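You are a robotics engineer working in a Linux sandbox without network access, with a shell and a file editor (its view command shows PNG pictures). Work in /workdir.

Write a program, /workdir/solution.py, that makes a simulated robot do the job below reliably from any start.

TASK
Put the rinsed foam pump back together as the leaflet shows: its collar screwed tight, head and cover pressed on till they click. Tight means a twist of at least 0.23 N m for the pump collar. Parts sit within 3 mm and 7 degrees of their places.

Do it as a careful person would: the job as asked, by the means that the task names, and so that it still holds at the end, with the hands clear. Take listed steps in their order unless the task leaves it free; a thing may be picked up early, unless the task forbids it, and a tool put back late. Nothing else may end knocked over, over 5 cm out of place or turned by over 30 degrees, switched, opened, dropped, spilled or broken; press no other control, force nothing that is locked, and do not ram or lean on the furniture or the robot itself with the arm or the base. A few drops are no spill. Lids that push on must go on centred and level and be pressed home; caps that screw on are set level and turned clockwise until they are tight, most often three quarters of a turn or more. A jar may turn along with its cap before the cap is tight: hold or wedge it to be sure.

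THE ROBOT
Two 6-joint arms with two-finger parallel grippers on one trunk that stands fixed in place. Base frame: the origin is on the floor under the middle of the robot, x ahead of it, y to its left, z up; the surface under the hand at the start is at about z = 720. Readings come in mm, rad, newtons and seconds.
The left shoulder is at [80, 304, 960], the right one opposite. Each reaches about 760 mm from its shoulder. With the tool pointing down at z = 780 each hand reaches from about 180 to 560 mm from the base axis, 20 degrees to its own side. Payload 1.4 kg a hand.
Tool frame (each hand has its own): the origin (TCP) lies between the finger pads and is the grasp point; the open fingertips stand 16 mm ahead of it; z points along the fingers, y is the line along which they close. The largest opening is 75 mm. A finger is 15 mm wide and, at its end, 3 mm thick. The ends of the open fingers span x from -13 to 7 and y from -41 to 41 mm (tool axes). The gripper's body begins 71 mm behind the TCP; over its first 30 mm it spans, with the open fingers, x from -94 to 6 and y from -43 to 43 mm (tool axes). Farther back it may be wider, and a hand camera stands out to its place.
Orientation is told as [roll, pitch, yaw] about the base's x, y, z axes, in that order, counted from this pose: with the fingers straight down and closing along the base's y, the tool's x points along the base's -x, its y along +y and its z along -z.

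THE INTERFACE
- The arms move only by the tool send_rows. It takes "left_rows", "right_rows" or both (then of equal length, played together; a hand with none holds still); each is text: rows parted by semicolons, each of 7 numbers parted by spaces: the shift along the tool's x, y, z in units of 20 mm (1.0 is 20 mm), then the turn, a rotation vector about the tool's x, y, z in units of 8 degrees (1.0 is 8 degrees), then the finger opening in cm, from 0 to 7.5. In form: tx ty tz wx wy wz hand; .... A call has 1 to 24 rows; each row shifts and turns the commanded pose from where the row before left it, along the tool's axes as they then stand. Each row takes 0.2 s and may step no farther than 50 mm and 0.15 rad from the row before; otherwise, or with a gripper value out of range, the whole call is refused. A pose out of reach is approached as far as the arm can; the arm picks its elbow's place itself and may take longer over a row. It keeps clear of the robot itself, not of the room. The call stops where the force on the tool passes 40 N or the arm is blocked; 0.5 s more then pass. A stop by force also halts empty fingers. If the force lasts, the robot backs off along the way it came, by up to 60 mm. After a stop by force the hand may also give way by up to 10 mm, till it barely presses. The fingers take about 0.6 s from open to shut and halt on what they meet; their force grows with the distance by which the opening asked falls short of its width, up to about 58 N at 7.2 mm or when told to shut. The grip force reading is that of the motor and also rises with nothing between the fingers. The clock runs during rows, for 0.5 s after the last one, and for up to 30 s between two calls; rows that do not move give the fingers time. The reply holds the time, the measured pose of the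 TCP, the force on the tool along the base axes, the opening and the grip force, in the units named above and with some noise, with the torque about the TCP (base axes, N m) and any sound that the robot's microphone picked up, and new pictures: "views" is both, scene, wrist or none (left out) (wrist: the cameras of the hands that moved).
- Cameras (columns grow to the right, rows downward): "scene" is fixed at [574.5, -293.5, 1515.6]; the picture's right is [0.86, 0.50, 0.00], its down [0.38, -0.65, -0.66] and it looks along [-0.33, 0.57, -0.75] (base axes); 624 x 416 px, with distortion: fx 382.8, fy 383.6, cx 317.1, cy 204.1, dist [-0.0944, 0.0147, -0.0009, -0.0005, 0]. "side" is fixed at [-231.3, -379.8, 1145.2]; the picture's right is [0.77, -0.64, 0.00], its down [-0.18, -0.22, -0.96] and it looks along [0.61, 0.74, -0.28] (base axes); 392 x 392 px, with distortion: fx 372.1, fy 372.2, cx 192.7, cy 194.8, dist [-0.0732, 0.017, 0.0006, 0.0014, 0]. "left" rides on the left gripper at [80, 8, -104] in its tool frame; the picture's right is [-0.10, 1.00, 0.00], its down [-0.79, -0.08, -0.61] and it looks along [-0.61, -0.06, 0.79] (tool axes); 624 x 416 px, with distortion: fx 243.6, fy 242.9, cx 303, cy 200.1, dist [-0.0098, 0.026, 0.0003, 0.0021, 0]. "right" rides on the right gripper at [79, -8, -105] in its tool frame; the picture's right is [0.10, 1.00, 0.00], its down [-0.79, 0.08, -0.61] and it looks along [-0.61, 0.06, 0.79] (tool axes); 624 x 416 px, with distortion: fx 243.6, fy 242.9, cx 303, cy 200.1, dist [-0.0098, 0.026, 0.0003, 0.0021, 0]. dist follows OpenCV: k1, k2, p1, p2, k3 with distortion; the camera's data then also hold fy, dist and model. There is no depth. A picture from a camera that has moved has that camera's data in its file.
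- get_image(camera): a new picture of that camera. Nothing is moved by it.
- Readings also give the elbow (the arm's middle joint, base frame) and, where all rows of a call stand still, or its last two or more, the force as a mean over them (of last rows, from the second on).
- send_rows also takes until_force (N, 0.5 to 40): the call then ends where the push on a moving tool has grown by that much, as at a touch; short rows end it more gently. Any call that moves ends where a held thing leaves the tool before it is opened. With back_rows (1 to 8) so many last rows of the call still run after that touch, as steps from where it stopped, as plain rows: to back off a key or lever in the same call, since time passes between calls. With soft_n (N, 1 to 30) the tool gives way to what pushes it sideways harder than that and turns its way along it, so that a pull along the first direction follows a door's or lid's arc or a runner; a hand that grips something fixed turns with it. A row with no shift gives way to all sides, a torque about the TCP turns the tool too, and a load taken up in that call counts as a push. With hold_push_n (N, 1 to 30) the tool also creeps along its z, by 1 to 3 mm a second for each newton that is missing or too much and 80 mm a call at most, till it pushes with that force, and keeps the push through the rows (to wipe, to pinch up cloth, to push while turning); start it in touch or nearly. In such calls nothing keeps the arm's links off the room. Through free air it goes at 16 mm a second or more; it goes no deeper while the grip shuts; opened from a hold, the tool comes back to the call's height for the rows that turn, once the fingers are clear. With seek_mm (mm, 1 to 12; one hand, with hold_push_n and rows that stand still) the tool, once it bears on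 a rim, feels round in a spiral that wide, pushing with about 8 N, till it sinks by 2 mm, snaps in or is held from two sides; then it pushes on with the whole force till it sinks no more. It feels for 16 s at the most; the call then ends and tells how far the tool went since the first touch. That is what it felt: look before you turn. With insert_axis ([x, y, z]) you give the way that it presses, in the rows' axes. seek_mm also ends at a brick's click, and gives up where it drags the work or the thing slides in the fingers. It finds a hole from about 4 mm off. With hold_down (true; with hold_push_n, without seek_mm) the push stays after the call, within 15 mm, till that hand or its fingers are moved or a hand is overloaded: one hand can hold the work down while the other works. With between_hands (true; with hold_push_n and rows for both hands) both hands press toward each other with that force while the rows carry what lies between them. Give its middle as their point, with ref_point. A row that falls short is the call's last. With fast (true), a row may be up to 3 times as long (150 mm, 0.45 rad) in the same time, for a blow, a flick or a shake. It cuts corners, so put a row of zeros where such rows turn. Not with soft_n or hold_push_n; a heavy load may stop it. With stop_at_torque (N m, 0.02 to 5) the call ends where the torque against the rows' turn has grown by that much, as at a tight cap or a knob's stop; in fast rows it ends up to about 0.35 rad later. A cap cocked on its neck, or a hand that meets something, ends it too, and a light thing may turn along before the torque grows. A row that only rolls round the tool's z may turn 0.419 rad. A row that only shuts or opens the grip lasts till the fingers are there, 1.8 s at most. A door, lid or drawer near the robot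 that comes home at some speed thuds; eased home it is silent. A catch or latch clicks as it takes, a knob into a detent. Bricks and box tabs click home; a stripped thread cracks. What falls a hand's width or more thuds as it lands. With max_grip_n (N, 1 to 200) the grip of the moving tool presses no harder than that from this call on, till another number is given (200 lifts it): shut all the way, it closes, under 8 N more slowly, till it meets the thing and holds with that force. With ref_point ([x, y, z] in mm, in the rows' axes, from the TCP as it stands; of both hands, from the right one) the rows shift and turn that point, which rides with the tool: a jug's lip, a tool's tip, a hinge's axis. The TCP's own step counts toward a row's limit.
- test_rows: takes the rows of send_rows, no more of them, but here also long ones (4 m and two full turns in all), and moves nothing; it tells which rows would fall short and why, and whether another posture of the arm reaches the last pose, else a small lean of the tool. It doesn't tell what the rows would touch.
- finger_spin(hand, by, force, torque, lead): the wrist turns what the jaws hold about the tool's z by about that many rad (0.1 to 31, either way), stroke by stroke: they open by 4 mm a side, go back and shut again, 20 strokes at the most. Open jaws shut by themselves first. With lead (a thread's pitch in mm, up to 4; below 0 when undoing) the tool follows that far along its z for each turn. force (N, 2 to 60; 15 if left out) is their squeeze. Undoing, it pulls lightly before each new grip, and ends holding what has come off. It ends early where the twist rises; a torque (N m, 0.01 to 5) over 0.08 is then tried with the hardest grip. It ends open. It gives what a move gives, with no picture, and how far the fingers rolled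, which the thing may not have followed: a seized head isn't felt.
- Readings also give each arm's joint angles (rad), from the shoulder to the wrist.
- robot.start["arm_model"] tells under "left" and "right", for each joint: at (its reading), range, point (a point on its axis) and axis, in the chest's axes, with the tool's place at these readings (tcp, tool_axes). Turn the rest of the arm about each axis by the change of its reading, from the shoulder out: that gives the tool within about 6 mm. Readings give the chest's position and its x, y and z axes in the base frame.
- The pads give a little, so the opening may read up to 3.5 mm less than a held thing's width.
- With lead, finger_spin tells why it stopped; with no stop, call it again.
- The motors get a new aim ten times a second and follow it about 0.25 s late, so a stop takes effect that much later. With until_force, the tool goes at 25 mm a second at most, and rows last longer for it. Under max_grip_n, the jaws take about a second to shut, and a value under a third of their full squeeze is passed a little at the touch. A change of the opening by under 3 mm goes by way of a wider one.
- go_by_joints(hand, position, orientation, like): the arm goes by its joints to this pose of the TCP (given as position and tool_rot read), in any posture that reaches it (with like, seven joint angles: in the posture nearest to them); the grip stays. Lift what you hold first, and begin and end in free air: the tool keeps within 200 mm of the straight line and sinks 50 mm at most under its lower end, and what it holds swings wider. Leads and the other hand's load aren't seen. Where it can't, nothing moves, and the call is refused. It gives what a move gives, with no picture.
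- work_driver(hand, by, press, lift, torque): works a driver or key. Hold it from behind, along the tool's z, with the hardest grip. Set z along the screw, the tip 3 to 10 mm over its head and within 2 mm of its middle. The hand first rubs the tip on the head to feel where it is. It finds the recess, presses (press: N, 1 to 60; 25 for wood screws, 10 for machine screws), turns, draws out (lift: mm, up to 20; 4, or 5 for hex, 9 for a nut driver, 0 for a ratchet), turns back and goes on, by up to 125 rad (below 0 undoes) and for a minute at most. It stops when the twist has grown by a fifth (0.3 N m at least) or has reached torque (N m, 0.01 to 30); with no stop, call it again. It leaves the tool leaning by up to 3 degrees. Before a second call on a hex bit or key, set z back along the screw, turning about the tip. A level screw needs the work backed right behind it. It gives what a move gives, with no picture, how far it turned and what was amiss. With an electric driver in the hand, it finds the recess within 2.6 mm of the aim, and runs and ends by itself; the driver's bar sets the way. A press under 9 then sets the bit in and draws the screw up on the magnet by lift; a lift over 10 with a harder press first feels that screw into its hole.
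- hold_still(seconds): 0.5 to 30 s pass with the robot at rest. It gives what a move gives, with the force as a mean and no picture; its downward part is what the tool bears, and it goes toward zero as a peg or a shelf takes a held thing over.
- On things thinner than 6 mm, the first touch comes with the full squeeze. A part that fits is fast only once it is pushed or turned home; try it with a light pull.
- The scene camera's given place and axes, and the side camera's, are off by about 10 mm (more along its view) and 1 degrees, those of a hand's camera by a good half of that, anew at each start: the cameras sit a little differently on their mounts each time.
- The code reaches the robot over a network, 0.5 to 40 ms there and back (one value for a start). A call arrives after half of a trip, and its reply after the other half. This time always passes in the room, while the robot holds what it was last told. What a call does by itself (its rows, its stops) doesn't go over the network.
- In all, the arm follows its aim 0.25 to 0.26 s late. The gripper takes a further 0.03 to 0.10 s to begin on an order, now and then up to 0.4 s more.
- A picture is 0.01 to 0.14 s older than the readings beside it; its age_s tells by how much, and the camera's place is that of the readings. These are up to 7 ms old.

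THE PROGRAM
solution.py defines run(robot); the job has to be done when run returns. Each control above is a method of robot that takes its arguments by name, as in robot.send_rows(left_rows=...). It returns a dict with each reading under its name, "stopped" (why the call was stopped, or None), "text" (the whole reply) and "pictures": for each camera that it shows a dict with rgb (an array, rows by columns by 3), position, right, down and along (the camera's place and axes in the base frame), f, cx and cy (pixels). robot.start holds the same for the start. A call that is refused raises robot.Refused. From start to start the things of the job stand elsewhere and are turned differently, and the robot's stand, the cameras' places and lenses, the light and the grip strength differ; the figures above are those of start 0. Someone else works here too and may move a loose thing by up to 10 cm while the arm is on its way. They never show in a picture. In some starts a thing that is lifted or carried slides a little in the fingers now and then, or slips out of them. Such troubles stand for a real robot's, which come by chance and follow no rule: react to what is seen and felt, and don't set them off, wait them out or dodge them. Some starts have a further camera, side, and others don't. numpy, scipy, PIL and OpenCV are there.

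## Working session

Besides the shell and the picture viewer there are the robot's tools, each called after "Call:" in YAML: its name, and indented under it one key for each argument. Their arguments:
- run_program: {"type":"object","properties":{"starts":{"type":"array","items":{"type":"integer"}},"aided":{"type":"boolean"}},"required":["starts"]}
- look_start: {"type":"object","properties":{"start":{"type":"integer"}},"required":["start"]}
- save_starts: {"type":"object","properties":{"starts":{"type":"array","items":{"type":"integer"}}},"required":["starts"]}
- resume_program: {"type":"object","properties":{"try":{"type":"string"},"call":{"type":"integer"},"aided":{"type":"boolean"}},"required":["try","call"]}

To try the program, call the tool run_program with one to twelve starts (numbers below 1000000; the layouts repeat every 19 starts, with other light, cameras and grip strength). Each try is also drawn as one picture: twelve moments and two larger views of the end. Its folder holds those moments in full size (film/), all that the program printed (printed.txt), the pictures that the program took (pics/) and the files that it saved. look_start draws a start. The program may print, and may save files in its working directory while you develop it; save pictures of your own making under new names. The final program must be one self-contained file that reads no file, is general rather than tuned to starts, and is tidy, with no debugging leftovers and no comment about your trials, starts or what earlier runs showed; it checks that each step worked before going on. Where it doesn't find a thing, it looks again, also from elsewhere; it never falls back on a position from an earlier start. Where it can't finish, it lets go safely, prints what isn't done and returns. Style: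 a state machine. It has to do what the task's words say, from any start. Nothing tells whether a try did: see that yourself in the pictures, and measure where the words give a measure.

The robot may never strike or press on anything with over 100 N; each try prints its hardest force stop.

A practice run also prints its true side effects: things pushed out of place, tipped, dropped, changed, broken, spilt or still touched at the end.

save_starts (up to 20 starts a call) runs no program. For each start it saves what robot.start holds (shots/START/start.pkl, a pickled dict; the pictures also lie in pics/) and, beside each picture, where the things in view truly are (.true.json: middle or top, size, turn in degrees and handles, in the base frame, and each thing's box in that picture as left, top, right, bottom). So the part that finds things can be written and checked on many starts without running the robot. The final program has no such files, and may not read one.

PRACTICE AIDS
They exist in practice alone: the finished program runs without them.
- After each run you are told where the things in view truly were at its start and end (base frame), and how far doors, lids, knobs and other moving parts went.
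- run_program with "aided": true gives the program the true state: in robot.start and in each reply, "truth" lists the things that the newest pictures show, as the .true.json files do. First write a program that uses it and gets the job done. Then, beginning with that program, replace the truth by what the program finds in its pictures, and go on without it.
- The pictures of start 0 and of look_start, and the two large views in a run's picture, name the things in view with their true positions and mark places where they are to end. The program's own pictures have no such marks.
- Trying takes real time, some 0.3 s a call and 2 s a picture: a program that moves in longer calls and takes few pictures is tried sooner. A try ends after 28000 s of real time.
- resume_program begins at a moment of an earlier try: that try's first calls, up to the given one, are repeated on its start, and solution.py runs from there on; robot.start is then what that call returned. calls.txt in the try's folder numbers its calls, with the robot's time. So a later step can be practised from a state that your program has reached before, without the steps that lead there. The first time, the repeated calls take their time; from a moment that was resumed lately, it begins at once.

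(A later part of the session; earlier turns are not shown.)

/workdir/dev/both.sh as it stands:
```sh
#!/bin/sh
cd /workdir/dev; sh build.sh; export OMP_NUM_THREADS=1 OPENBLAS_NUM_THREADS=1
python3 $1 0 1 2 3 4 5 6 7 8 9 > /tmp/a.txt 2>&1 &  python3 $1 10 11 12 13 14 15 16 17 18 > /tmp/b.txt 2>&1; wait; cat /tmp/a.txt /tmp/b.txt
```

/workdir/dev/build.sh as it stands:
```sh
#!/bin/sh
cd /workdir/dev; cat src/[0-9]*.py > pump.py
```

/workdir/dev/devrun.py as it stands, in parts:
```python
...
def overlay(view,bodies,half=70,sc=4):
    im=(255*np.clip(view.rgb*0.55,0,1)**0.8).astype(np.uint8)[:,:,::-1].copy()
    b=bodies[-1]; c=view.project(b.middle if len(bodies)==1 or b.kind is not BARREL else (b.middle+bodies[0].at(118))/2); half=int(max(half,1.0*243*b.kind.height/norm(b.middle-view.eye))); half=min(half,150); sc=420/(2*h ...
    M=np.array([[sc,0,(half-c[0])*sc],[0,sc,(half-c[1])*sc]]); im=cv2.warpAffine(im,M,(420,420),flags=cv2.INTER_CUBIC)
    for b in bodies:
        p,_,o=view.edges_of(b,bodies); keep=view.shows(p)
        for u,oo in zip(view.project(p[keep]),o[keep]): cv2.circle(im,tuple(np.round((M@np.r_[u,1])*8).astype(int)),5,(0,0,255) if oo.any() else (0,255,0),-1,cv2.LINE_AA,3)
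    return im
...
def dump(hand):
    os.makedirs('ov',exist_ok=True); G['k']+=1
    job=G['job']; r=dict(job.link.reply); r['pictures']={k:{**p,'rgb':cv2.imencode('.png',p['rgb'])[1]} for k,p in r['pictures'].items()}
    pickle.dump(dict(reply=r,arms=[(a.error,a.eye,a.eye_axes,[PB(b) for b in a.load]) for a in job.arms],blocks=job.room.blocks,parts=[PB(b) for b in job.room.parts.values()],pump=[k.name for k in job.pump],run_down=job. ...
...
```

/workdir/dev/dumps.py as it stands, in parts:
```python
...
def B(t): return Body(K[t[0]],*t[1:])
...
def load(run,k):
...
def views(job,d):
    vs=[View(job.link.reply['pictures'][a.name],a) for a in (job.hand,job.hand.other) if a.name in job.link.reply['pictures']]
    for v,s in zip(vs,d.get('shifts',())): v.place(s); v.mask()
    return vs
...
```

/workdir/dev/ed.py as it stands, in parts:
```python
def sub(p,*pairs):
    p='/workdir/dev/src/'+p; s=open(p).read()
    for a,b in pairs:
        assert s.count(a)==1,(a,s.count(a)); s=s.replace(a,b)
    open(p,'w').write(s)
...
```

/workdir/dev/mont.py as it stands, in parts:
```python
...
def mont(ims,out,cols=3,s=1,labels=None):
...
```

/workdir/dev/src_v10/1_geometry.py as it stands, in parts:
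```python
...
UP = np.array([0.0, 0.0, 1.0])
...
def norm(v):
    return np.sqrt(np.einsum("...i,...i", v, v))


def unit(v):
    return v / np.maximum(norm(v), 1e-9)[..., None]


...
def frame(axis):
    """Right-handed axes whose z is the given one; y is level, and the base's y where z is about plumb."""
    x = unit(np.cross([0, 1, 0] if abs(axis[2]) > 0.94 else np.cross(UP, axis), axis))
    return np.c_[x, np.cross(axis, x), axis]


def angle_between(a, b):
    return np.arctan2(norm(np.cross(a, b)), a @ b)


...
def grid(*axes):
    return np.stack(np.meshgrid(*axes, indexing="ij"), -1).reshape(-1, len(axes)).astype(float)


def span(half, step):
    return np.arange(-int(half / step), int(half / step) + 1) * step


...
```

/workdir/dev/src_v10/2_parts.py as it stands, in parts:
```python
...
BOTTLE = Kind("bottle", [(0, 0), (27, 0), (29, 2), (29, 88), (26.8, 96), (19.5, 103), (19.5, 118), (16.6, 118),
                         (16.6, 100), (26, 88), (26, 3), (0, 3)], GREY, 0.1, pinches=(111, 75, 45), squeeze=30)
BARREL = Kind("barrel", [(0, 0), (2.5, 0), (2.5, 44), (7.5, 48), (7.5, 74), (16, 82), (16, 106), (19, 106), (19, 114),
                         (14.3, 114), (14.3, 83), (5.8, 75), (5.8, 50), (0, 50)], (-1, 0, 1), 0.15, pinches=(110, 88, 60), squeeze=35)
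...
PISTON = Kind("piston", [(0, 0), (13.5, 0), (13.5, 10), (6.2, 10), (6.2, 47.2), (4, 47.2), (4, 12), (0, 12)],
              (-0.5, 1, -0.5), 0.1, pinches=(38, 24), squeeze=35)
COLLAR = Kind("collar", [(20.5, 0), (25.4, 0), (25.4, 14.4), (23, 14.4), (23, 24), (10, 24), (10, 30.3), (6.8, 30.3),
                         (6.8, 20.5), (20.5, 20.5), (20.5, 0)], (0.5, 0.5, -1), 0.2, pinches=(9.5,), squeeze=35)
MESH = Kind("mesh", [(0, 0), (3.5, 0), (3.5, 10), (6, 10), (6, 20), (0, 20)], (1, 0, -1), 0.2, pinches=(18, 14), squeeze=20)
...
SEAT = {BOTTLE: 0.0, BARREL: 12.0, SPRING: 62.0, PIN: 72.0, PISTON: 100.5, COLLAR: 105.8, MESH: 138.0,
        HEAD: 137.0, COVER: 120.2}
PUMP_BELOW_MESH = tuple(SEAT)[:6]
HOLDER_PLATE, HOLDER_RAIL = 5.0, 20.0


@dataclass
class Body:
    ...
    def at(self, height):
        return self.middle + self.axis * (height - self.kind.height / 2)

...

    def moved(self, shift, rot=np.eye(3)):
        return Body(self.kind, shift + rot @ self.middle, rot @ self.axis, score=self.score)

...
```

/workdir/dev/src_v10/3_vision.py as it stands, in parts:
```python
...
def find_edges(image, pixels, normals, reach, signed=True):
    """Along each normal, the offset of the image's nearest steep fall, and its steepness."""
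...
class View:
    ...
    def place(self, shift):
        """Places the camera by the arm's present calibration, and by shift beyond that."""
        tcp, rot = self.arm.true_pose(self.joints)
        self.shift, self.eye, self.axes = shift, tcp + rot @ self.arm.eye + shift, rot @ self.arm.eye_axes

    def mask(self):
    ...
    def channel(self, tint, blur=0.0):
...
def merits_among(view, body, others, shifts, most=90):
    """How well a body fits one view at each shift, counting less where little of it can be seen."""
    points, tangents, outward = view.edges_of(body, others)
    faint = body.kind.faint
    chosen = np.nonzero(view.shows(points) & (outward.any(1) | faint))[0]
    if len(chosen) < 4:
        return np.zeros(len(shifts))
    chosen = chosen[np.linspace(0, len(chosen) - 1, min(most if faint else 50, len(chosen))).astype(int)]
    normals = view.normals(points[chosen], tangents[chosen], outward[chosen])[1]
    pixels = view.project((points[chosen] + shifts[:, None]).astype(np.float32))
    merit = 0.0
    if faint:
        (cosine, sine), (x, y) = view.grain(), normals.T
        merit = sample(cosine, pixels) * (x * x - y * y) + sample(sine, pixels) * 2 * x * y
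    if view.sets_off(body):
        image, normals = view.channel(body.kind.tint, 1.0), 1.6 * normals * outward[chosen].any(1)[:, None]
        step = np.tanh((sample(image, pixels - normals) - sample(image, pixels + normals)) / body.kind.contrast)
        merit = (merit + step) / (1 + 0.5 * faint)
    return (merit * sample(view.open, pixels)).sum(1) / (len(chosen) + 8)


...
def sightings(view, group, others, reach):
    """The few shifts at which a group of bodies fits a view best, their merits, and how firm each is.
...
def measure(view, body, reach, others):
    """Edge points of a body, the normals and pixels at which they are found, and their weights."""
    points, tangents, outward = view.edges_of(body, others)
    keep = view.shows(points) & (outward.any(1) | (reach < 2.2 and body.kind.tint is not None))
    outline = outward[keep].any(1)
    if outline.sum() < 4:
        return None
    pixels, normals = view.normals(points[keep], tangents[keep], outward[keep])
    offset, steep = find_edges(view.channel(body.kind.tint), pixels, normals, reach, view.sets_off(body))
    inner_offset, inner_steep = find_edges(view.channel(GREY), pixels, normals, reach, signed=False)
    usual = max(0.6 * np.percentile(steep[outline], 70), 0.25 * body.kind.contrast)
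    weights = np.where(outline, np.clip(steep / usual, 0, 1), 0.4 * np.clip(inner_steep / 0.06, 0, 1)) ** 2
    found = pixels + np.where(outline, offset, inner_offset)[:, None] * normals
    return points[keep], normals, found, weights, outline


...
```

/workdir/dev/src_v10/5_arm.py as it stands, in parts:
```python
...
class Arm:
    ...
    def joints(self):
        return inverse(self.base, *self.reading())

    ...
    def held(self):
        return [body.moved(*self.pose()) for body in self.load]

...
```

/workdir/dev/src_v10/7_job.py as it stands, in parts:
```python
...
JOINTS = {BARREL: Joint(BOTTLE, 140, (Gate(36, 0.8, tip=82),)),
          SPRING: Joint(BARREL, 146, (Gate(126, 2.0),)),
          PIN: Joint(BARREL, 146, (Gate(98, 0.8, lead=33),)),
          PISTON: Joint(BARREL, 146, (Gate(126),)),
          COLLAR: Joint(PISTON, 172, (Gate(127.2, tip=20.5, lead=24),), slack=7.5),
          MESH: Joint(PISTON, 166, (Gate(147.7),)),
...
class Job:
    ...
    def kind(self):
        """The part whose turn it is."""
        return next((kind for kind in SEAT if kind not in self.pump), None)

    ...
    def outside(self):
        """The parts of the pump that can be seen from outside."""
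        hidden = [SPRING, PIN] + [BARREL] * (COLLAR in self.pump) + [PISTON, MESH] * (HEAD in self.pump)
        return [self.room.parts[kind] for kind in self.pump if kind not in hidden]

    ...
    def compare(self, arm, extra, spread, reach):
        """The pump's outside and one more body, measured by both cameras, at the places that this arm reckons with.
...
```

```bash
cd /workdir/dev; cat > e1.py <<'E'
from dumps import *
for k in (74,80,81,82):
    job,d=load('052_start115',k)
    vs=views(job,d)
    arm=job.hand
    vs[1].place(arm.other.offset); vs[1].mask()
    pump=job.outside(); extra=arm.held()[0]
    print(k,job.spot,d['T']['bottle']['centre'],arm.joints().round(2).tolist(), arm.other.offset)
    for v in vs:
        for reach in (18,30):
            s,m,f=sightings(v,pump,pump+[extra],reach)
            print(' ',v.arm.name,reach,[(np.round(a).tolist(),round(float(b),2)) for a,b in zip(s[:3],m[:3])])
        s,m,f=sightings(v,[extra],pump+[extra],reach)
        print('  held',v.arm.name,reach,[(np.round(a).tolist(),round(float(b),2)) for a,b in zip(s[:3],m[:3])])
E
python3 e1.py; grep -h "_cmp_" ../runs/05[12]_start*/log.txt | awk '{split($1,a,"_"); split(substr($2,2),m,"/"); k=a[3] ($3=="CHECK"?"C":""); n[k]++; s[k]=s[k]" "m[1]} END{for(k in n) print k, s[k]}'
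```

```text
74 [256.5 110.8] [266.0, 108.0, 779.0] [-0.07, 0.22, 1.21, -1.76, -1.34, 1.91] [-3.2  1.7 -0.2]
  left 18 [([20.0, -11.0, -13.0], 0.78), ([-6.0, -13.0, -14.0], 0.63), ([0.0, -8.0, 12.0], 0.31)]
  left 30 [([20.0, -11.0, -13.0], 0.78), ([-6.0, -15.0, -19.0], 0.69), ([11.0, 34.0, 8.0], 0.44)]
  held left 30 [([2.0, -1.0, -7.0], 0.59), ([8.0, -36.0, -8.0], 0.37), ([35.0, -25.0, 2.0], 0.34)]
  right 18 [([-0.0, -0.0, -1.0], 2.13), ([11.0, 6.0, 14.0], 0.8), ([5.0, -14.0, -19.0], 0.5)]
  right 30 [([-0.0, -0.0, -1.0], 2.13), ([12.0, 7.0, 15.0], 0.84), ([23.0, -11.0, -39.0], 0.63)]
  held right 30 [([18.0, 11.0, -15.0], 0.89), ([33.0, 6.0, 4.0], 0.56), ([-13.0, -15.0, 1.0], 0.53)]
80 [249.8 108.5] [266.0, 108.0, 779.0] [-0.11, 0.44, 0.71, -0.6, -1.13, 1.0] [-10.6  -0.    9. ]
  left 18 [([2.0, -3.0, 1.0], 0.9), ([15.0, -1.0, -14.0], 0.82), ([-3.0, -5.0, -18.0], 0.81)]
  left 30 [([2.0, -3.0, 1.0], 0.9), ([25.0, -17.0, -27.0], 0.89), ([2.0, 14.0, 27.0], 0.87)]
  held left 30 [([2.0, -0.0, 0.0], 0.69), ([26.0, -28.0, 15.0], 0.33), ([13.0, 30.0, 8.0], 0.3)]
  right 18 [([-7.0, -2.0, 13.0], 2.08), ([-14.0, -21.0, -10.0], 0.64), ([-16.0, -17.0, 1.0], 0.56)]
  right 30 [([-7.0, -2.0, 13.0], 2.08), ([12.0, 3.0, 25.0], 0.7), ([-29.0, -23.0, -1.0], 0.66)]
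  held right 30 [([29.0, 4.0, -6.0], 0.75), ([-30.0, -8.0, -20.0], 0.68), ([-26.0, -4.0, -23.0], 0.67)]
81 [250.7 110.7] [266.0, 108.0, 779.0] [-0.11, 0.47, 0.74, -0.66, -1.16, 0.96] [-8.8  4.1  6.3]
  left 18 [([1.0, 7.0, 16.0], 0.82), ([-5.0, 7.0, -24.0], 0.69), ([15.0, 2.0, -1.0], 0.67)]
  left 30 [([2.0, 10.0, 22.0], 0.9), ([27.0, -16.0, -26.0], 0.71), ([-4.0, 5.0, -30.0], 0.71)]
  held left 30 [([0.0, 0.0, 0.0], 0.76), ([28.0, -34.0, 7.0], 0.5), ([13.0, 40.0, 8.0], 0.41)]
  right 18 [([2.0, 2.0, 4.0], 1.98), ([3.0, -17.0, -16.0], 0.66), ([-22.0, 13.0, -9.0], 0.4)]
  right 30 [([2.0, 2.0, 4.0], 1.98), ([16.0, 6.0, 20.0], 0.77), ([3.0, -17.0, -16.0], 0.66)]
  held right 30 [([-11.0, -3.0, 4.0], 0.74), ([-9.0, -1.0, -28.0], 0.69), ([40.0, -19.0, 7.0], 0.55)]
82 [251.9 112. ] [266.0, 108.0, 779.0] [-0.11, 0.45, 0.73, -0.66, -1.13, 0.97] [-8.5  4.7  7.6]
  left 18 [([14.0, -3.0, -13.0], 0.94), ([-4.0, 8.0, -24.0], 0.81), ([-2.0, 17.0, 12.0], 0.75)]
  left 30 [([14.0, -3.0, -13.0], 0.94), ([-4.0, 8.0, -24.0], 0.81), ([1.0, 12.0, 28.0], 0.81)]
  held left 30 [([-0.0, -3.0, -5.0], 0.7), ([25.0, -27.0, 16.0], 0.42), ([9.0, 12.0, -36.0], 0.41)]
  right 18 [([-3.0, -1.0, 8.0], 2.09), ([-14.0, -20.0, -11.0], 0.67), ([-25.0, 8.0, -4.0], 0.36)]
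  right 30 [([-3.0, -1.0, 8.0], 2.09), ([16.0, 5.0, 20.0], 0.7), ([-25.0, -22.0, -4.0], 0.67)]
  held right 30 [([27.0, 7.0, -11.0], 0.77), ([-15.0, -3.0, -27.0], 0.69), ([-25.0, -5.0, -20.0], 0.68)]
coverC  1.7 1.7 1.5 1.9 1.6 1.6 1.9 1.5 1.4 2.0 1.7 1.8 1.8 1.6 1.3 1.8 1.8 1.9 1.7 1.6 1.8 1.5
barrel  0.1 0.1 0.5 0.1 0.1 0.6 0.7 0.6 0.5 0.1 0.1 0.5 0.8 0.7 0.6 0.3 0.4 0.5 0.1 0.1 0.6 0.8 0.7 0.5 0.8 0.7 0.7 0.1 0.7 0.7 0.5 0.5 0.4 0.7 0.7 0.8 0.7 0.7 0.7 0.6 0.6 0.7 0.1 0.1 0.6 0.1 0.1 0.7 0.8 0.8 0.7 0.1 0.1 0.5 0.7 0.7 0.6 0.5 0.7 0.7 0.8 0.7 0.6 0.8 0.8 0.6 0.7 0.8 0.5 0.7 0.7 0.7
pistonC  1.8 1.7 1.7 1.7 1.9 1.8 1.8 1.5 1.9 1.7 1.7 1.7 1.7 1.7 1.8 1.8 1.8 1.7 1.8 1.8 1.7 1.7 1.7 1.7
piston  1.8 1.8 1.7 1.6 1.7 1.7 1.7 1.7 1.7 1.8 1.7 1.7 1.8 1.7 1.6 1.4 1.6 1.7 1.7 1.7 1.7 1.6 1.7 1.6 1.7 1.7 1.7 1.7 1.8 1.7 1.7 1.7 1.7 1.7 1.7 1.7 1.6 1.7 1.7 1.7 1.7 1.7 1.7 1.6 1.7 1.6 1.7 1.6
collarC  1.0 1.3 1.7 1.7 1.4 1.7 1.6 1.5 1.4 1.5 1.7 1.4 1.7 1.6 1.5 1.6 1.6 1.5 1.5 1.5 1.4 1.7 1.2 1.3 1.5 1.7 1.5 1.8 1.3 1.3 1.7 1.6 1.3 1.3 1.2 1.3 1.2 1.3 1.3 1.2 1.3 1.2 1.2 1.2 1.3 1.2 1.2 1.3 1.2 1.3 1.3 1.3 1.0 1.4 1.7 1.6 1.5 1.5 1.5 1.4 1.4 1.3 1.6 1.5 1.5 1.6 1.6 1.6 1.6 1.2 1.4 0.9 1.4 1.1 1.4 1.6 1.5 1.5 1.7 1.4 1.6 1.5 1.3 1.5 1.6 1.3 1.6 1.6 1.4 1.4 1.7 1.5 1.2 1.5
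mesh  2.4 2.3 2.4 2.1 2.4 2.2 2.3 2.1 2.2 2.0 2.3 2.3 2.5 2.5 2.2 2.1 2.4 2.2 2.3 2.3 2.1 2.0 1.9 1.9 2.2 2.1 1.7 1.7 2.3 2.2 2.3 2.3 2.3 2.2 2.2 2.2 2.3 2.2 2.5 2.4 1.7 1.7 2.3 2.3 2.3 2.3
pin  1.8 1.8 1.8 1.8 1.8 1.8 1.8 1.7 1.8 1.7 1.8 1.8 1.8 1.8 1.7 1.6 1.8 1.8 1.9 1.8 1.8 1.8 1.8 1.8 1.8 1.8 1.8 1.8 1.9 1.8 1.8 1.8 1.8 1.8 1.8 1.8 1.9 1.8 1.8 1.8 1.8 1.8 1.8 1.8 1.8 1.7 1.6 1.7 1.7
meshC  1.9 2.0 1.7 1.6 1.7 1.8 2.0 1.6 1.6 2.0 1.8 1.8 2.0 1.6 1.9 2.0 1.7 1.6 1.8 1.9 1.7 1.9 1.9
spring  1.8 1.8 1.9 1.8 1.8 1.7 1.7 1.7 1.8 1.7 0.3 0.3 1.5 1.9 1.7 1.6 1.8 1.8 1.7 1.7 1.7 1.7 1.8 1.8 1.7 1.7 1.8 1.8 1.8 1.8 1.8 1.8 1.8 1.8 1.8 1.8 1.8 1.8 1.7 1.7 1.8 1.8 1.8 1.7 1.8 1.7 1.8 1.7
cover  2.2 2.0 1.6 2.3 2.1 1.8 1.3 1.2 1.1 2.1 2.1 1.9 2.2 1.9 1.7 2.1 2.1 1.7 2.3 2.1 1.9 1.5 2.0 1.7 1.9 1.7 1.4 2.3 2.2 2.0 2.2 1.9 1.8 2.3 2.2 1.9 2.2 2.1 1.8 2.1 2.1 1.6 1.0 1.0 1.2 2.3 2.1 1.9 2.2 2.2 1.9 2.4 2.1 2.0 2.2 2.0 1.7 2.2 2.0 1.6 2.1 1.9 1.9 2.0 1.9 1.5
headC  2.0 1.9 1.8 1.9 1.7 1.5 1.6 1.8 1.9 2.0 2.0 1.9 1.9 1.8 1.9 1.9 1.9 1.8 1.6 1.9 1.9 1.9 1.7 1.8
head  1.9 2.1 1.9 1.9 2.5 2.1 1.9 2.0 2.1 2.2 2.1 2.1 1.8 1.8 2.1 2.1 2.0 2.0 2.1 2.4 2.6 2.1 2.1 2.2 2.0 2.0 1.9 2.2 2.0 2.2 2.1 2.2 1.8 1.9 0.6 0.9 0.7 0.6 2.0 2.2 2.1 2.2 2.1 2.0 2.1 1.9 2.4 2.2
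barrelC  1.0 0.6 0.7 0.6 0.9 0.6 0.6 0.6 0.9 0.7 0.7 0.9 0.7 0.9 0.6 0.7 0.8 0.5 1.0 1.0 0.7 0.8 1.0 1.0
collar  1.6 1.3 1.7 1.1 1.4 1.4 1.4 1.6 1.2 1.4 1.4 1.6 1.3 1.5 1.1 1.2 1.2 1.6 1.4 2.2 1.4 1.3 0.8 0.9 1.5 1.1 1.6 1.3 1.5 1.4 1.6 1.8 1.5 1.4 1.7 1.4 1.5 1.0 1.0 1.3 1.2 1.6 1.1 1.2 1.2 1.7 1.3 1.6 1.4 1.4 0.9 1.1 1.1 1.1 1.0 1.9 1.5 1.8 1.4 1.7 1.5 1.5 1.3 1.5 1.3 1.7 1.3 1.7 1.2
```

```bash
cd /workdir/dev; cat t_cmp.py | head -40; cat > e1.py <<'E'
from dumps import *
def rescored(view,group,others,shift):
    moved=[replace(b,middle=b.middle+shift,floor=b.floor+shift[2]) for b in group]
    rest=moved+[b for b in others if not any(b is g for g in group)]
    axes=frame(unit(group[-1].middle-view.eye))
    sh=grid(span(1,1),span(1,1),span(12,6))@axes.T
    m=sum(merits_among(view,b,rest,sh) for b in moved)
    return np.round(shift+sh[m.argmax()]).tolist(),round(float(m.max()),2)
for k in (74,80,81,82):
    job,d=load('052_start115',k)
    vs=views(job,d)
    arm=job.hand
    pump=job.outside(); extra=arm.held()[0]
    print(k,job.spot,d['T']['bottle']['centre'],extra.middle-d['T']['head']['centre'],unit(extra.middle-vs[0].eye).round(2).tolist())
    v=vs[0]
    for reach in (18,):
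        s,m,f=sightings(v,pump,pump+[extra],reach)
        for a,b in zip(s[:6],m): print('   ',np.round(a).tolist(),round(float(b),2),rescored(v,pump,pump+[extra],a))
E
python3 e1.py; grep -h -B3 -A3 "_cmp_spring m0.3" ../runs/05[12]_start*/log.txt | cut -c1-200; grep -l "_cmp_spring m0.3" ../runs/05[12]_start*/log.txt
```

```text
from dumps import *; import devrun,time
ims=[]; labels=[]
def tr(what,*a):
    if what=='merits': print('   merits',a[0].round(2).tolist(),*a[1:])
    if what=='compare':
        own,side,bodies=a; bs=[b.moved(own.shift) for b in bodies.values()]; ims.extend([devrun.overlay(own,bs),devrun.overlay(side,bs)]); labels.extend([d['name']]*2)
pump.trace=tr
for arg in sys.argv[1:]:
  run,ks=arg.split(':')
  for k in ks.split(','):
    job,d=load(run,int(k)); arm=job.hand; t0=time.time()
    try:
        b=job.compare(arm,arm.held()[0],(2.5,2.5,2.5,0.04),13) if arm.load else job.compare(arm,standing(d['seen'][-1].kind,job.spot,SEAT[d['seen'][-1].kind]),(1,1,3,0.03),13)
    except Setback as e: print(d['name'],e); continue
    held=list(b.values())[-1]; rec=b[JOINTS[held.kind].receiver]; o=rec.at(rec.kind.height)-(SEAT[rec.kind]+rec.kind.height)*UP; T=d['T']; t=T.get(held.kind.name)
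    print(d['name'],'foot%.1f d%s tilt%.1f lift%.1f off%s'%((held.at(0)-o)[2],(o-held.middle)[:2],np.degrees(angle_between(held.axis,UP)),job.height_error,arm.other.offset),' '.join('%s%.2f'%(k.name[:3],x.score) for k,x in b.items()),t and 'T foot%.0f d%s tilt%s'%(t['centre'][2]-720-held.kind.height/2,np.subtract(T['bottle']['centre'],t['centre'])[:2],t['tilt']),'t%.1f'%(time.time()-t0))
mont(ims,'/tmp/m.png',4,1,labels)
74 [256.5 110.8] [266.0, 108.0, 779.0] [-4.3  3.8  5.6] [0.11, -0.64, -0.76]
    [20.0, -11.0, -13.0] 0.78 ([22.0, -16.0, -23.0], 0.69)
    [-6.0, -13.0, -14.0] 0.63 ([-5.0, -19.0, -24.0], 0.63)
    [0.0, -8.0, 12.0] 0.31 ([2.0, -10.0, 6.0], 0.3)
    [6.0, -1.0, -6.0] 0.29 ([6.0, -1.0, -6.0], 0.46)
    [12.0, 26.0, 6.0] 0.27 ([12.0, 24.0, 1.0], 0.28)
    [14.0, -15.0, -11.0] 0.25 ([13.0, -9.0, -0.0], 0.33)
80 [249.8 108.5] [266.0, 108.0, 779.0] [-2.9  3.3  0.4] [-0.09, -0.53, -0.84]
    [2.0, -3.0, 1.0] 0.9 ([1.0, -7.0, -10.0], 0.95)
    [15.0, -1.0, -14.0] 0.82 ([15.0, -1.0, -14.0], 0.99)
    [-3.0, -5.0, -18.0] 0.81 ([-3.0, -7.0, -23.0], 0.71)
    [-3.0, 12.0, -6.0] 0.67 ([-3.0, 14.0, 0.0], 0.58)
    [11.0, 12.0, 7.0] 0.55 ([12.0, 9.0, 1.0], 0.75)
    [17.0, -2.0, 6.0] 0.52 ([16.0, 2.0, 11.0], 0.96)
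81 [250.7 110.7] [266.0, 108.0, 779.0] [1.8 6.3 3.2] [-0.04, -0.56, -0.83]
    [1.0, 7.0, 16.0] 0.82 ([2.0, 9.0, 22.0], 0.98)
    [-5.0, 7.0, -24.0] 0.69 ([-5.0, 5.0, -30.0], 0.67)
    [15.0, 2.0, -1.0] 0.67 ([15.0, 1.0, -1.0], 1.09)
    [-1.0, 9.0, 9.0] 0.57 ([-0.0, 16.0, 19.0], 0.66)
    [10.0, 13.0, 13.0] 0.57 ([11.0, 8.0, 2.0], 0.71)
    [18.0, -3.0, 14.0] 0.46 ([17.0, -2.0, 14.0], 0.64)
82 [251.9 112. ] [266.0, 108.0, 779.0] [1.4 5.8 3.7] [-0.03, -0.55, -0.84]
    [14.0, -3.0, -13.0] 0.94 ([14.0, -1.0, -7.0], 1.18)
    [-4.0, 8.0, -24.0] 0.81 ([-5.0, 7.0, -30.0], 0.77)
    [-2.0, 17.0, 12.0] 0.75 ([-2.0, 19.0, 17.0], 0.94)
    [8.0, 8.0, 2.0] 0.71 ([8.0, 10.0, 8.0], 0.95)
    [0.0, 6.0, 17.0] 0.62 ([1.0, 12.0, 28.0], 0.77)
    [-3.0, -3.0, -12.0] 0.6 ([-3.0, -3.0, -12.0], 0.56)
  024_pick_spring l d[-1.7  4.   3. ] s0.68 tilt91 T[-6.6  1.2  6.1] 90
  gap 8.0 10.0
INSERT spring call186 real713 sim357
  025_cmp_spring m0.3/0.4/1.3/0.7 foot137.3 d[4.5 5.5] tilt0.8 lift-1.4 bot0.62 bar0.90 spr0.62 T foot136 d[3. 6.] tilt1
  026_cmp_spring m0.3/0.4/1.3/0.8 foot130.1 d[ 1.1 -0.2] tilt2.7 lift-0.5 bot0.63 bar0.89 spr0.59 T foot129 d[-1.  0.] tilt1
    steer 1.5/4.1/1 1.0/2.3/1 0.1/-0.3/-1 0.3/-1.8/1 0.4/2.8/0 0.4/2.2/-0 0.9/1.2/1 0.5/0.6/-1 0.2/0.9/2
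CHECK spring call207 real749 sim387
  027_seen_barrel l d[-3.  -0.   0.2] s1.86 tilt0 T[-3.7 -4.8  0.2] 0
../runs/051_start105/log.txt
```

```bash
cd /workdir/dev; cat > e1.py <<'E'
from dumps import *; import devrun
ims=[];labels=[]
for k,shs in ((74,[(0,0,0),(6,-1,-6),(20,-11,-13),(-6,-13,-14)]),(80,[(0,0,0),(15,-1,-14),(16,2,11),(2,-3,1)])):
    job,d=load('052_start115',k)
    v=views(job,d)[0]
    arm=job.hand
    pump=job.outside(); extra=arm.held()[0]
    for sh in shs:
        moved=[replace(b,middle=b.middle+sh) for b in pump]
        ims.append(devrun.overlay(v,moved+[extra],half=110)); labels.append(str(sh))
        print(k,sh,[(b.kind.name,round(float(merits_among(v,b,moved+[extra],np.zeros((1,3)))[0]),2)) for b in moved])
mont(ims,'/tmp/m.png',4,1,labels)
E
python3 e1.py
```

```text
74 (0, 0, 0) [('bottle', -0.18), ('piston', -0.17), ('collar', 0.14), ('mesh', 0.05)]
74 (6, -1, -6) [('bottle', -0.12), ('piston', 0.11), ('collar', 0.62), ('mesh', -0.2)]
74 (20, -11, -13) [('bottle', -0.03), ('piston', 0.41), ('collar', -0.01), ('mesh', 0.27)]
74 (-6, -13, -14) [('bottle', -0.15), ('piston', 0.32), ('collar', -0.02), ('mesh', 0.39)]
80 (0, 0, 0) [('bottle', -0.08), ('piston', 0.45), ('collar', -0.11), ('mesh', 0.42)]
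80 (15, -1, -14) [('bottle', 0.75), ('piston', 0.02), ('collar', 0.39), ('mesh', -0.15)]
80 (16, 2, 11) [('bottle', 0.69), ('piston', -0.13), ('collar', 0.48), ('mesh', 0.08)]
80 (2, -3, 1) [('bottle', 0.2), ('piston', 0.41), ('collar', 0.06), ('mesh', 0.23)]
```

View /tmp/m.png

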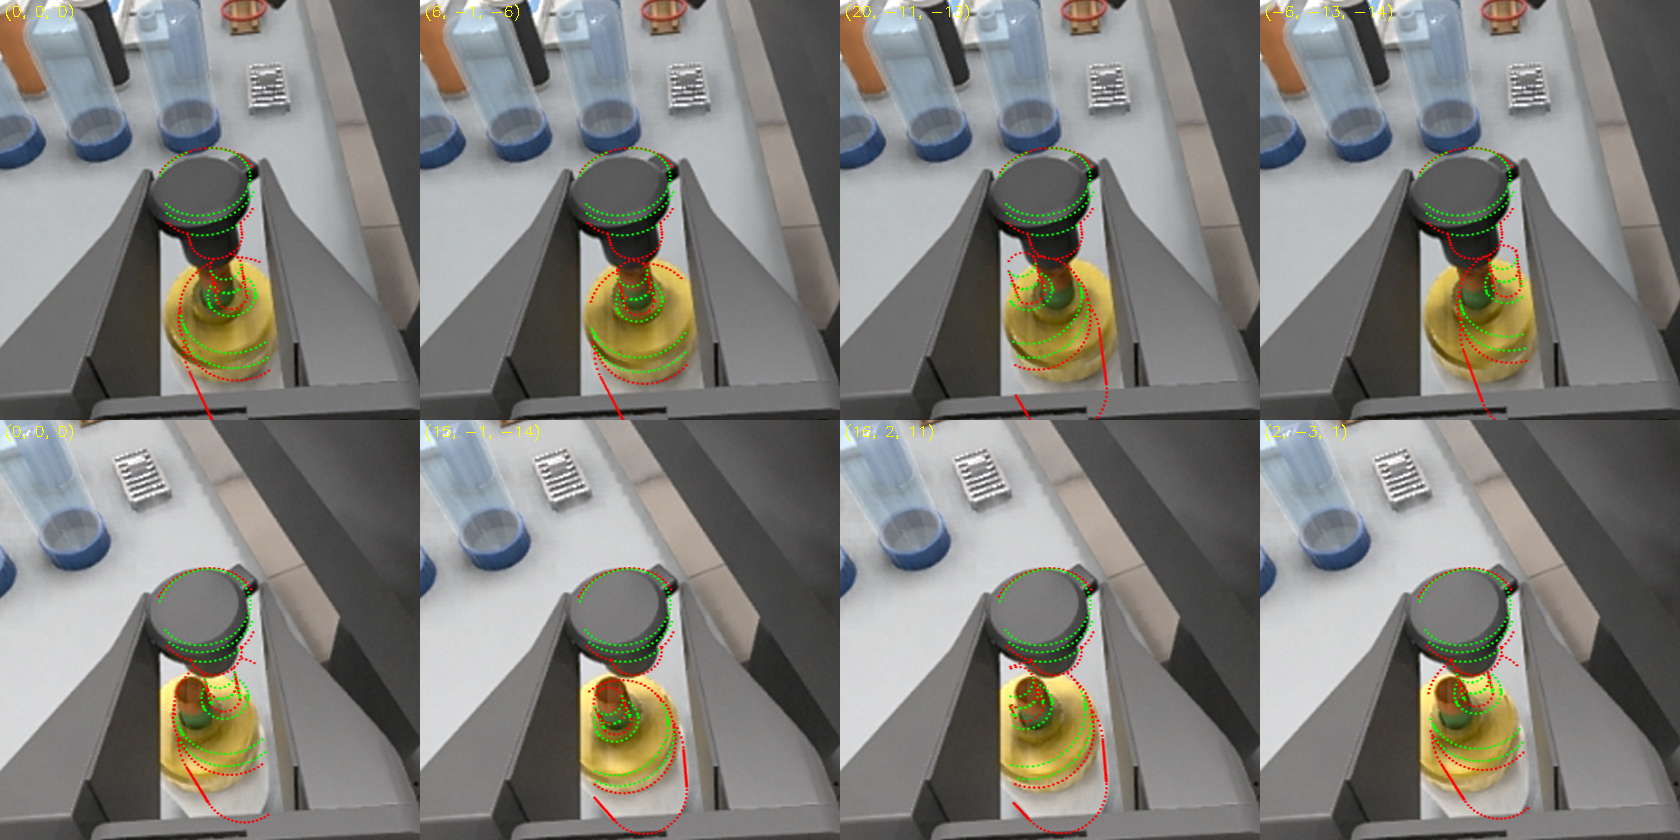

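```bash
cd /workdir/dev; cat ed.py; cat > e1.py <<'E'
from ed import *
sub('2_parts.py',('''HOLDER_PLATE, HOLDER_RAIL = 5.0, 20.0
''','''HOLDER_PLATE, HOLDER_RAIL = 5.0, 20.0
TINT_ON_COLLAR = {PISTON: (-1, 1, 0), MESH: (1.3, -1.3, 0)}
'''),('''    def moved(self, shift, rot=np.eye(3)):
''','''    def tint_among(self, others):
        """Its tint or, on the closed pump, one that sets it off against the yellow collar too."""
        kinds = [other.kind for other in others]
        closed = COLLAR in kinds and BARREL not in kinds
        return TINT_ON_COLLAR.get(self.kind, self.kind.tint) if closed else self.kind.tint

    def moved(self, shift, rot=np.eye(3)):
'''))
sub('3_vision.py',('''        image, normals = view.channel(body.kind.tint, 1.0), 1.6 * normals''','''        image, normals = view.channel(body.tint_among(others), 1.0), 1.6 * normals'''),
('''find_edges(view.channel(body.kind.tint), pixels''','''find_edges(view.channel(body.tint_among(others)), pixels'''))
E
python3 e1.py; sh build.sh
cat > t_tint.py <<'E'
import os; os.environ['OMP_NUM_THREADS']=os.environ['OPENBLAS_NUM_THREADS']='1'
from dumps import *; import time
from multiprocessing import Pool
cv2.setNumThreads(1)
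NEW=dict(pump.TINT_ON_COLLAR); M={}
def tr(what,*a):
    if what=='merits': M['m']=a[0]
pump.trace=tr
def one(j):
    f=j[:j.rindex('/')+5]+'.pkl'; out=[]
    for new in (0,1):
        job,d=load('',f)
        if COLLAR not in job.pump or not d['args']: return None
        pump.TINT_ON_COLLAR.clear(); pump.TINT_ON_COLLAR.update(NEW if new else {})
        arm=job.hand; job.unchecked=False
        try: b=job.compare(arm,B(d['args'][0]),*d['args'][1])
        except Setback as e: return j,str(e)
        held=list(b.values())[-1]; rec=b.get(JOINTS[held.kind].receiver,b[BOTTLE]); o=rec.at(rec.kind.height)-(SEAT[rec.kind]+rec.kind.height)*UP; T=d['T']; t=T.get(held.kind.name); r=T.get(rec.kind.name) or T.get('bottle')
        out.append(dict(foot=(held.at(0)-o)[2],d=(o-held.middle)[:2],tilt=np.degrees(angle_between(held.axis,UP)),m=M['m'],s={k.name[:3]:round(x.score,2) for k,x in b.items()},kind=held.kind.name+('' if arm.load else 'C'),T=t and r and np.subtract(r['centre'],t['centre'])[:2]))
    return j,out
fs=sorted(f for p in sys.argv[1:] for f in glob.glob('/workdir/runs/%s/ov/*_cmp_*.jpg'%p))
R=[r for r in Pool(2).map(one,fs) if r]
pickle.dump(R,open('/tmp/tint.pkl','wb'))
for j,o in R:
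    if isinstance(o,str): print(j,o); continue
    a,b=o
    if norm(a['d']-b['d'])>0.5 or abs(a['foot']-b['foot'])>0.7: print(j[14:],a['d'],b['d'],a['T'],round(a['foot'],1),round(b['foot'],1),a['m'],b['m'],b['s'])
for kind in sorted({o[0]['kind'] for j,o in R if not isinstance(o,str)}):
    S=[o for j,o in R if not isinstance(o,str) and o[0]['kind']==kind and o[0]['T'] is not None]
    print(kind,len(S),'err',[round(float(np.median([norm(o[i]['d']-o[i]['T']) for o in S])),2) for i in (0,1)],'m0',[np.percentile([o[i]['m'][0] for o in S],[0,50]) for i in (0,1)],'m2',[np.percentile([o[i]['m'][2] for o in S],[0,50]) for i in (0,1)],{k:[round(float(np.mean([o[i]['s'][k] for o in S if k in o[i]['s']])),2) for i in (0,1)] for k in S[0][0]['s']})
E
time python3 t_tint.py '05[12]_*'
```

```text
def sub(p,*pairs):
    p='/workdir/dev/src/'+p; s=open(p).read()
    for a,b in pairs:
        assert s.count(a)==1,(a,s.count(a)); s=s.replace(a,b)
    open(p,'w').write(s)
def between(p,a,b,new):
    p='/workdir/dev/src/'+p; s=open(p).read(); assert s.count(a)==1,(a,s.count(a)); i=s.index(a); j=s.index(b,i); open(p,'w').write(s[:i]+new+s[j:])
051_start100/ov/033_cmp_collar.jpg [ 0.3 -0.3] [-0.   0.2] [0. 1.] 105.6 105.0 [1.3 0.7 0.3 0.6] [1.5 0.7 0.3 0.6] {'bot': np.float64(0.59), 'pis': np.float64(0.92), 'col': np.float64(0.96)}
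051_start100/ov/041_cmp_mesh.jpg [-0.1 -1. ] [ 0.3 -1.4] [ 0. -1.] 139.0 139.0 [1.9 0.7 1.8 0.7] [2.1 0.8 1.8 0.7] {'bot': np.float64(0.88), 'pis': np.float64(0.72), 'col': np.float64(0.95), 'mes': np.float64(0.91)}
051_start101/ov/051_cmp_mesh.jpg [ 0.1 -0.3] [-0.2 -0.8] [1. 0.] 139.1 139.1 [2.  0.5 1.6 0.7] [2.3 0.7 1.6 0.7] {'bot': np.float64(0.81), 'pis': np.float64(0.61), 'col': np.float64(0.92), 'mes': np.float64(0.91)}
051_start102/ov/040_cmp_mesh.jpg [ 0.5 -2.5] [ 1.3 -0.5] [ 1. -1.] 169.7 169.8 [2.4 0.4 1.9 0.3] [2.6 0.5 2.  0.3] {'bot': np.float64(0.81), 'pis': np.float64(0.88), 'col': np.float64(0.93), 'mes': np.float64(0.73)}
051_start103/ov/040_cmp_collar.jpg [-0.8  0.3] [-0.4  0.9] [0. 0.] 103.2 102.9 [1.7 0.7 0.8 0.8] [1.8 0.7 0.8 0.8] {'bot': np.float64(0.92), 'pis': np.float64(0.78), 'col': np.float64(0.97)}
051_start103/ov/053_cmp_mesh.jpg [-0.3 -0.7] [-0.7 -1.1] [0. 0.] 138.8 138.8 [1.7 0.5 1.4 0.7] [1.9 0.7 1.4 0.7] {'bot': np.float64(0.89), 'pis': np.float64(0.71), 'col': np.float64(0.87), 'mes': np.float64(0.93)}
051_start103/ov/054_cmp_mesh.jpg [-0.8 -0.3] [-1.1 -0.8] [0. 0.] 139.0 139.0 [1.6 0.5 1.4 0.6] [1.9 0.7 1.5 0.5] {'bot': np.float64(0.89), 'pis': np.float64(0.71), 'col': np.float64(0.84), 'mes': np.float64(0.91)}
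051_start104/ov/048_cmp_mesh.jpg [-1.7  0.8] [-2.9  2.8] [-1.  0.] 175.0 171.9 [2.2 0.5 1.8 0.1] [2.5 0.5 1.9 0.1] {'bot': np.float64(0.81), 'pis': np.float64(0.88), 'col': np.float64(0.94), 'mes': np.float64(0.37)}
051_start104/ov/049_cmp_mesh.jpg [ 0.8 -1.5] [ 0.9 -1.1] [ 1. -1.] 153.1 152.2 [2.  0.5 1.7 0.2] [2.3 0.5 1.7 0.2] {'bot': np.float64(0.8), 'pis': np.float64(0.69), 'col': np.float64(0.95), 'mes': np.float64(0.68)}
051_start105/ov/052_cmp_mesh.jpg [-1.6  1.2] [-1.9  1.9] [-2.  2.] 167.9 168.1 [2.3 0.4 1.5 0.4] [2.6 0.4 1.6 0.4] {'bot': np.float64(0.83), 'pis': np.float64(0.88), 'col': np.float64(0.9), 'mes': np.float64(0.69)}
051_start95/ov/042_cmp_mesh.jpg [ 1.5 -0.8] [ 1.1 -1.1] [1. 0.] 169.5 169.3 [2.2 0.3 1.7 0.4] [2.5 0.5 1.7 0.4] {'bot': np.float64(0.85), 'pis': np.float64(0.82), 'col': np.float64(0.87), 'mes': np.float64(0.52)}
051_start95/ov/044_cmp_mesh.jpg [0.2 0.9] [-0.3 -0.2] [0. 1.] 139.1 139.0 [1.6 0.5 1.6 0.7] [1.8 0.7 1.6 0.7] {'bot': np.float64(0.82), 'pis': np.float64(0.58), 'col': np.float64(0.86), 'mes': np.float64(0.91)}
051_start95/ov/045_cmp_mesh.jpg [0.1 1.1] [-0.4 -0. ] [0. 1.] 139.3 139.2 [1.6 0.6 1.5 0.6] [1.7 0.7 1.5 0.5] {'bot': np.float64(0.84), 'pis': np.float64(0.58), 'col': np.float64(0.87), 'mes': np.float64(0.89)}
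051_start95/ov/049_cmp_head.jpg [ 0.5 -0.4] [0.5 0.1] [1. 2.] 161.4 160.5 [2.1 0.6 1.7 0.8] [2.4 0.6 1.6 0.8] {'bot': np.float64(0.82), 'pis': np.float64(0.57), 'col': np.float64(0.86), 'mes': np.float64(0.65), 'hea': np.float64(0.73)}
051_start96/ov/033_cmp_collar.jpg [-0.6  0. ] [-0.7  0.3] [-1.  1.] 100.6 103.3 [1.5 0.7 0.6 0.8] [1.7 0.7 0.6 0.8] {'bot': np.float64(0.72), 'pis': np.float64(0.9), 'col': np.float64(0.91)}
051_start96/ov/039_cmp_mesh.jpg [4.  0.4] [3.2 0.1] [4. 0.] 169.8 170.1 [2.4 0.4 1.5 0.4] [2.6 0.5 1.6 0.4] {'bot': np.float64(0.79), 'pis': np.float64(0.77), 'col': np.float64(0.83), 'mes': np.float64(0.62)}
051_start97/ov/043_cmp_mesh.jpg [-0.3 -0. ] [0.1 0.6] [0. 1.] 152.7 153.0 [2.3 0.4 1.5 0.5] [2.6 0.5 1.5 0.5] {'bot': np.float64(0.85), 'pis': np.float64(0.88), 'col': np.float64(0.88), 'mes': np.float64(0.77)}
051_start98/ov/037_cmp_collar.jpg [-0.1 -1.2] [ 0.  -1.3] [0. 0.] 104.9 105.8 [1.2 0.8 1.  0.6] [1.5 0.8 1.  0.6] {'bot': np.float64(0.69), 'pis': np.float64(0.85), 'col': np.float64(0.9)}
051_start98/ov/054_cmp_collar.jpg [ 0.1 -1.2] [ 0.2 -1.3] [0. 0.] 105.0 105.9 [1.3 0.8 1.  0.7] [1.6 0.8 1.  0.7] {'bot': np.float64(0.7), 'pis': np.float64(0.87), 'col': np.float64(0.9)}
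051_start99/ov/048_cmp_mesh.jpg [-0.8 -0.4] [-1.2 -0.8] [ 0. -1.] 139.0 139.0 [1.8 0.5 1.3 0.7] [2.  0.7 1.3 0.7] {'bot': np.float64(0.86), 'pis': np.float64(0.75), 'col': np.float64(0.86), 'mes': np.float64(0.92)}
051_start99/ov/052_cmp_head.jpg [1.7 0.8] [1.5 1.2] [2. 4.] 162.5 161.7 [2.1 0.6 1.9 0.8] [2.5 0.6 1.9 0.8] {'bot': np.float64(0.83), 'pis': np.float64(0.72), 'col': np.float64(0.83), 'mes': np.float64(0.66), 'hea': np.float64(0.74)}
052_start108/ov/043_cmp_mesh.jpg [0.  0.1] [-0.3 -0.7] [0. 0.] 139.1 139.1 [2.  0.5 1.3 0.7] [2.2 0.7 1.3 0.7] {'bot': np.float64(0.81), 'pis': np.float64(0.62), 'col': np.float64(0.87), 'mes': np.float64(0.92)}
052_start110/ov/045_cmp_collar.jpg [ 0.1 -0.8] [-0.3  0.6] [0. 1.] 103.3 103.7 [1.5 0.8 0.5 0.8] [1.7 0.8 0.5 0.8] {'bot': np.float64(0.78), 'pis': np.float64(0.92), 'col': np.float64(0.91)}
052_start111/ov/037_cmp_collar.jpg [-0.6 -0.1] [-0.8  0.4] [ 0. -1.] 103.3 103.0 [1.6 0.7 0.5 0.8] [1.8 0.7 0.5 0.8] {'bot': np.float64(0.73), 'pis': np.float64(0.92), 'col': np.float64(0.93)}
052_start111/ov/044_cmp_mesh.jpg [ 0.7 -0.5] [ 1.  -0.1] [1. 0.] 150.0 149.7 [2.2 0.5 1.7 0.3] [2.6 0.5 1.8 0.3] {'bot': np.float64(0.85), 'pis': np.float64(0.85), 'col': np.float64(0.93), 'mes': np.float64(0.64)}
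052_start111/ov/045_cmp_mesh.jpg [0.2 0.7] [1.  1.3] [0. 1.] 138.2 138.1 [1.8 0.5 1.7 0.6] [2.1 0.7 1.8 0.6] {'bot': np.float64(0.8), 'pis': np.float64(0.57), 'col': np.float64(0.93), 'mes': np.float64(0.86)}
052_start111/ov/046_cmp_mesh.jpg [0.2 1.1] [0.7 1.4] [0. 1.] 141.0 138.3 [1.9 0.6 1.7 0.6] [2.2 0.7 1.8 0.5] {'bot': np.float64(0.79), 'pis': np.float64(0.57), 'col': np.float64(0.96), 'mes': np.float64(0.88)}
052_start112/ov/043_cmp_mesh.jpg [-0.5  0.4] [-1.  -0.4] [-1.  0.] 138.7 138.7 [2.  0.4 1.2 0.7] [2.3 0.7 1.3 0.7] {'bot': np.float64(0.85), 'pis': np.float64(0.67), 'col': np.float64(0.81), 'mes': np.float64(0.94)}
052_start113/ov/041_cmp_collar.jpg [-0.4 -0.6] [-0.5  0.1] [ 0. -1.] 103.8 103.9 [1.1 0.7 0.4 0.7] [1.3 0.7 0.4 0.7] {'bot': np.float64(0.55), 'pis': np.float64(0.91), 'col': np.float64(0.95)}
052_start113/ov/047_cmp_mesh.jpg [-2.9  0.6] [-2.9 -0.4] [-2. -1.] 159.6 159.4 [2.3 0.3 1.9 0.5] [2.6 0.4 1.9 0.4] {'bot': np.float64(0.82), 'pis': np.float64(0.85), 'col': np.float64(0.91), 'mes': np.float64(0.79)}
052_start113/ov/049_cmp_mesh.jpg [0.  0.2] [ 0.2 -0.7] [1. 0.] 138.2 137.9 [1.7 0.5 1.8 0.7] [2.1 0.7 1.8 0.7] {'bot': np.float64(0.81), 'pis': np.float64(0.5), 'col': np.float64(0.9), 'mes': np.float64(0.92)}
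052_start115/ov/039_cmp_mesh.jpg [-0.8 -0.9] [-0.5 -0.2] [0. 0.] 169.6 170.0 [2.2 0.3 1.9 0.3] [2.5 0.4 1.9 0.2] {'bot': np.float64(0.72), 'pis': np.float64(0.88), 'col': np.float64(0.97), 'mes': np.float64(0.5)}
052_start115/ov/041_cmp_mesh.jpg [-0.1  0.6] [0.8 1.2] [0. 0.] 138.3 138.4 [1.6 0.6 1.7 0.7] [1.8 0.7 1.7 0.7] {'bot': np.float64(0.69), 'pis': np.float64(0.57), 'col': np.float64(0.97), 'mes': np.float64(0.94)}
052_start115/ov/074_cmp_head.jpg [-9.8 -5.2] [ 0.6 -0.5] [3. 1.] 168.0 171.8 [0.6 0.6 2.1 0.9] [1.  0.6 2.  0.9] {'bot': np.float64(0.3), 'pis': np.float64(0.55), 'col': np.float64(0.96), 'mes': np.float64(0.73), 'hea': np.float64(0.69)}
052_start115/ov/080_cmp_head.jpg [-1.6  0.8] [10.6  2.6] [13.  3.] 171.0 174.9 [0.9 0.7 2.1 0.7] [1.3 0.7 2.1 0.7] {'bot': np.float64(0.77), 'pis': np.float64(0.67), 'col': np.float64(0.95), 'mes': np.float64(0.63), 'hea': np.float64(0.84)}
052_start115/ov/081_cmp_head.jpg [2.1 1.3] [6.9 2.4] [17.  4.] 161.9 164.2 [0.7 0.8 2.  0.7] [0.4 0.8 2.  0.7] {'bot': np.float64(0.37), 'pis': np.float64(0.46), 'col': np.float64(0.67), 'mes': np.float64(0.42), 'hea': np.float64(0.77)}
052_start115/ov/082_cmp_head.jpg [ 1.1 -0.7] [9.9 1. ] [15.  1.] 164.2 167.5 [0.6 0.7 2.1 0.8] [0.9 0.7 2.1 0.8] {'bot': np.float64(0.3), 'pis': np.float64(0.44), 'col': np.float64(0.69), 'mes': np.float64(0.51), 'hea': np.float64(0.76)}
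052_start116/ov/032_cmp_collar.jpg [-0.1 -0.9] [-0.2 -0.4] [ 0. -1.] 104.9 104.5 [1.4 0.7 0.5 0.7] [1.5 0.7 0.5 0.7] {'bot': np.float64(0.59), 'pis': np.float64(0.91), 'col': np.float64(0.94)}
052_start116/ov/041_cmp_mesh.jpg [-0.2  2.2] [0.2 1.8] [0. 0.] 138.1 138.4 [1.8 0.5 1.7 0.5] [2.  0.7 1.7 0.4] {'bot': np.float64(0.85), 'pis': np.float64(0.58), 'col': np.float64(0.93), 'mes': np.float64(0.85)}
052_start117/ov/035_cmp_collar.jpg [ 0. -1.] [-0.2  0. ] [0. 0.] 103.8 103.5 [1.3 0.7 0.6 0.7] [1.6 0.7 0.6 0.7] {'bot': np.float64(0.72), 'pis': np.float64(0.86), 'col': np.float64(0.98)}
052_start117/ov/043_cmp_mesh.jpg [-0.7  0.1] [-0.6  0.9] [1. 0.] 139.0 139.1 [1.9 0.6 1.9 0.7] [2.2 0.7 1.9 0.7] {'bot': np.float64(0.75), 'pis': np.float64(0.61), 'col': np.float64(0.96), 'mes': np.float64(0.94)}
052_start140/ov/052_cmp_mesh.jpg [-0.3 -0.6] [-0.3 -1.2] [0. 0.] 139.4 139.3 [1.9 0.6 1.4 0.7] [2.3 0.7 1.4 0.7] {'bot': np.float64(0.8), 'pis': np.float64(0.75), 'col': np.float64(0.88), 'mes': np.float64(0.89)}
collarC 68 err [0.85, 0.8] m0 [array([1.1, 1.4]), array([1.3, 1.6])] m2 [array([0.3, 1. ]), array([0.3, 1. ])] {'bot': [0.77, 0.77], 'pis': [0.86, 0.85], 'col': [0.92, 0.92]}
cover 66 err [1.01, 1.01] m0 [array([1., 2.]), array([1., 2.])] m2 [array([1. , 1.7]), array([1. , 1.7])] {'bot': [0.76, 0.76], 'col': [0.76, 0.76], 'hea': [0.62, 0.62], 'cov': [0.8, 0.8]}
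coverC 22 err [0.28, 0.28] m0 [array([1.3, 1.7]), array([1.3, 1.7])] m2 [array([0.9, 1.4]), array([0.9, 1.4])] {'bot': [0.75, 0.75], 'col': [0.47, 0.47], 'hea': [0.62, 0.62], 'cov': [0.84, 0.84]}
head 48 err [2.69, 2.66] m0 [array([0.6, 2.1]), array([0.4, 2.4])] m2 [array([1.7, 2.1]), array([1.6, 2. ])] {'bot': [0.79, 0.79], 'pis': [0.63, 0.62], 'col': [0.87, 0.88], 'mes': [0.68, 0.77], 'hea': [0.78, 0.78]}
headC 31 err [2.82, 2.82] m0 [array([1.5, 1.9]), array([1.5, 1.9])] m2 [array([0.7, 1. ]), array([0.7, 1. ])] {'bot': [0.84, 0.84], 'pis': [0.04, 0.04], 'col': [0.9, 0.9], 'mes': [0.04, 0.04], 'hea': [0.64, 0.64]}
mesh 46 err [0.85, 0.76] m0 [array([1.7, 2.3]), array([1.7, 2.5])] m2 [array([1.3, 1.7]), array([1.3, 1.7])] {'bot': [0.82, 0.82], 'pis': [0.82, 0.84], 'col': [0.89, 0.89], 'mes': [0.68, 0.71]}
meshC 27 err [0.55, 1.07] m0 [array([1.6, 1.8]), array([1.6, 2. ])] m2 [array([1.2, 1.6]), array([1.3, 1.6])] {'bot': [0.81, 0.81], 'pis': [0.61, 0.66], 'col': [0.89, 0.89], 'mes': [0.7, 0.91]}
real	3m42.990s
user	6m51.846s
sys	0m20.095s
```

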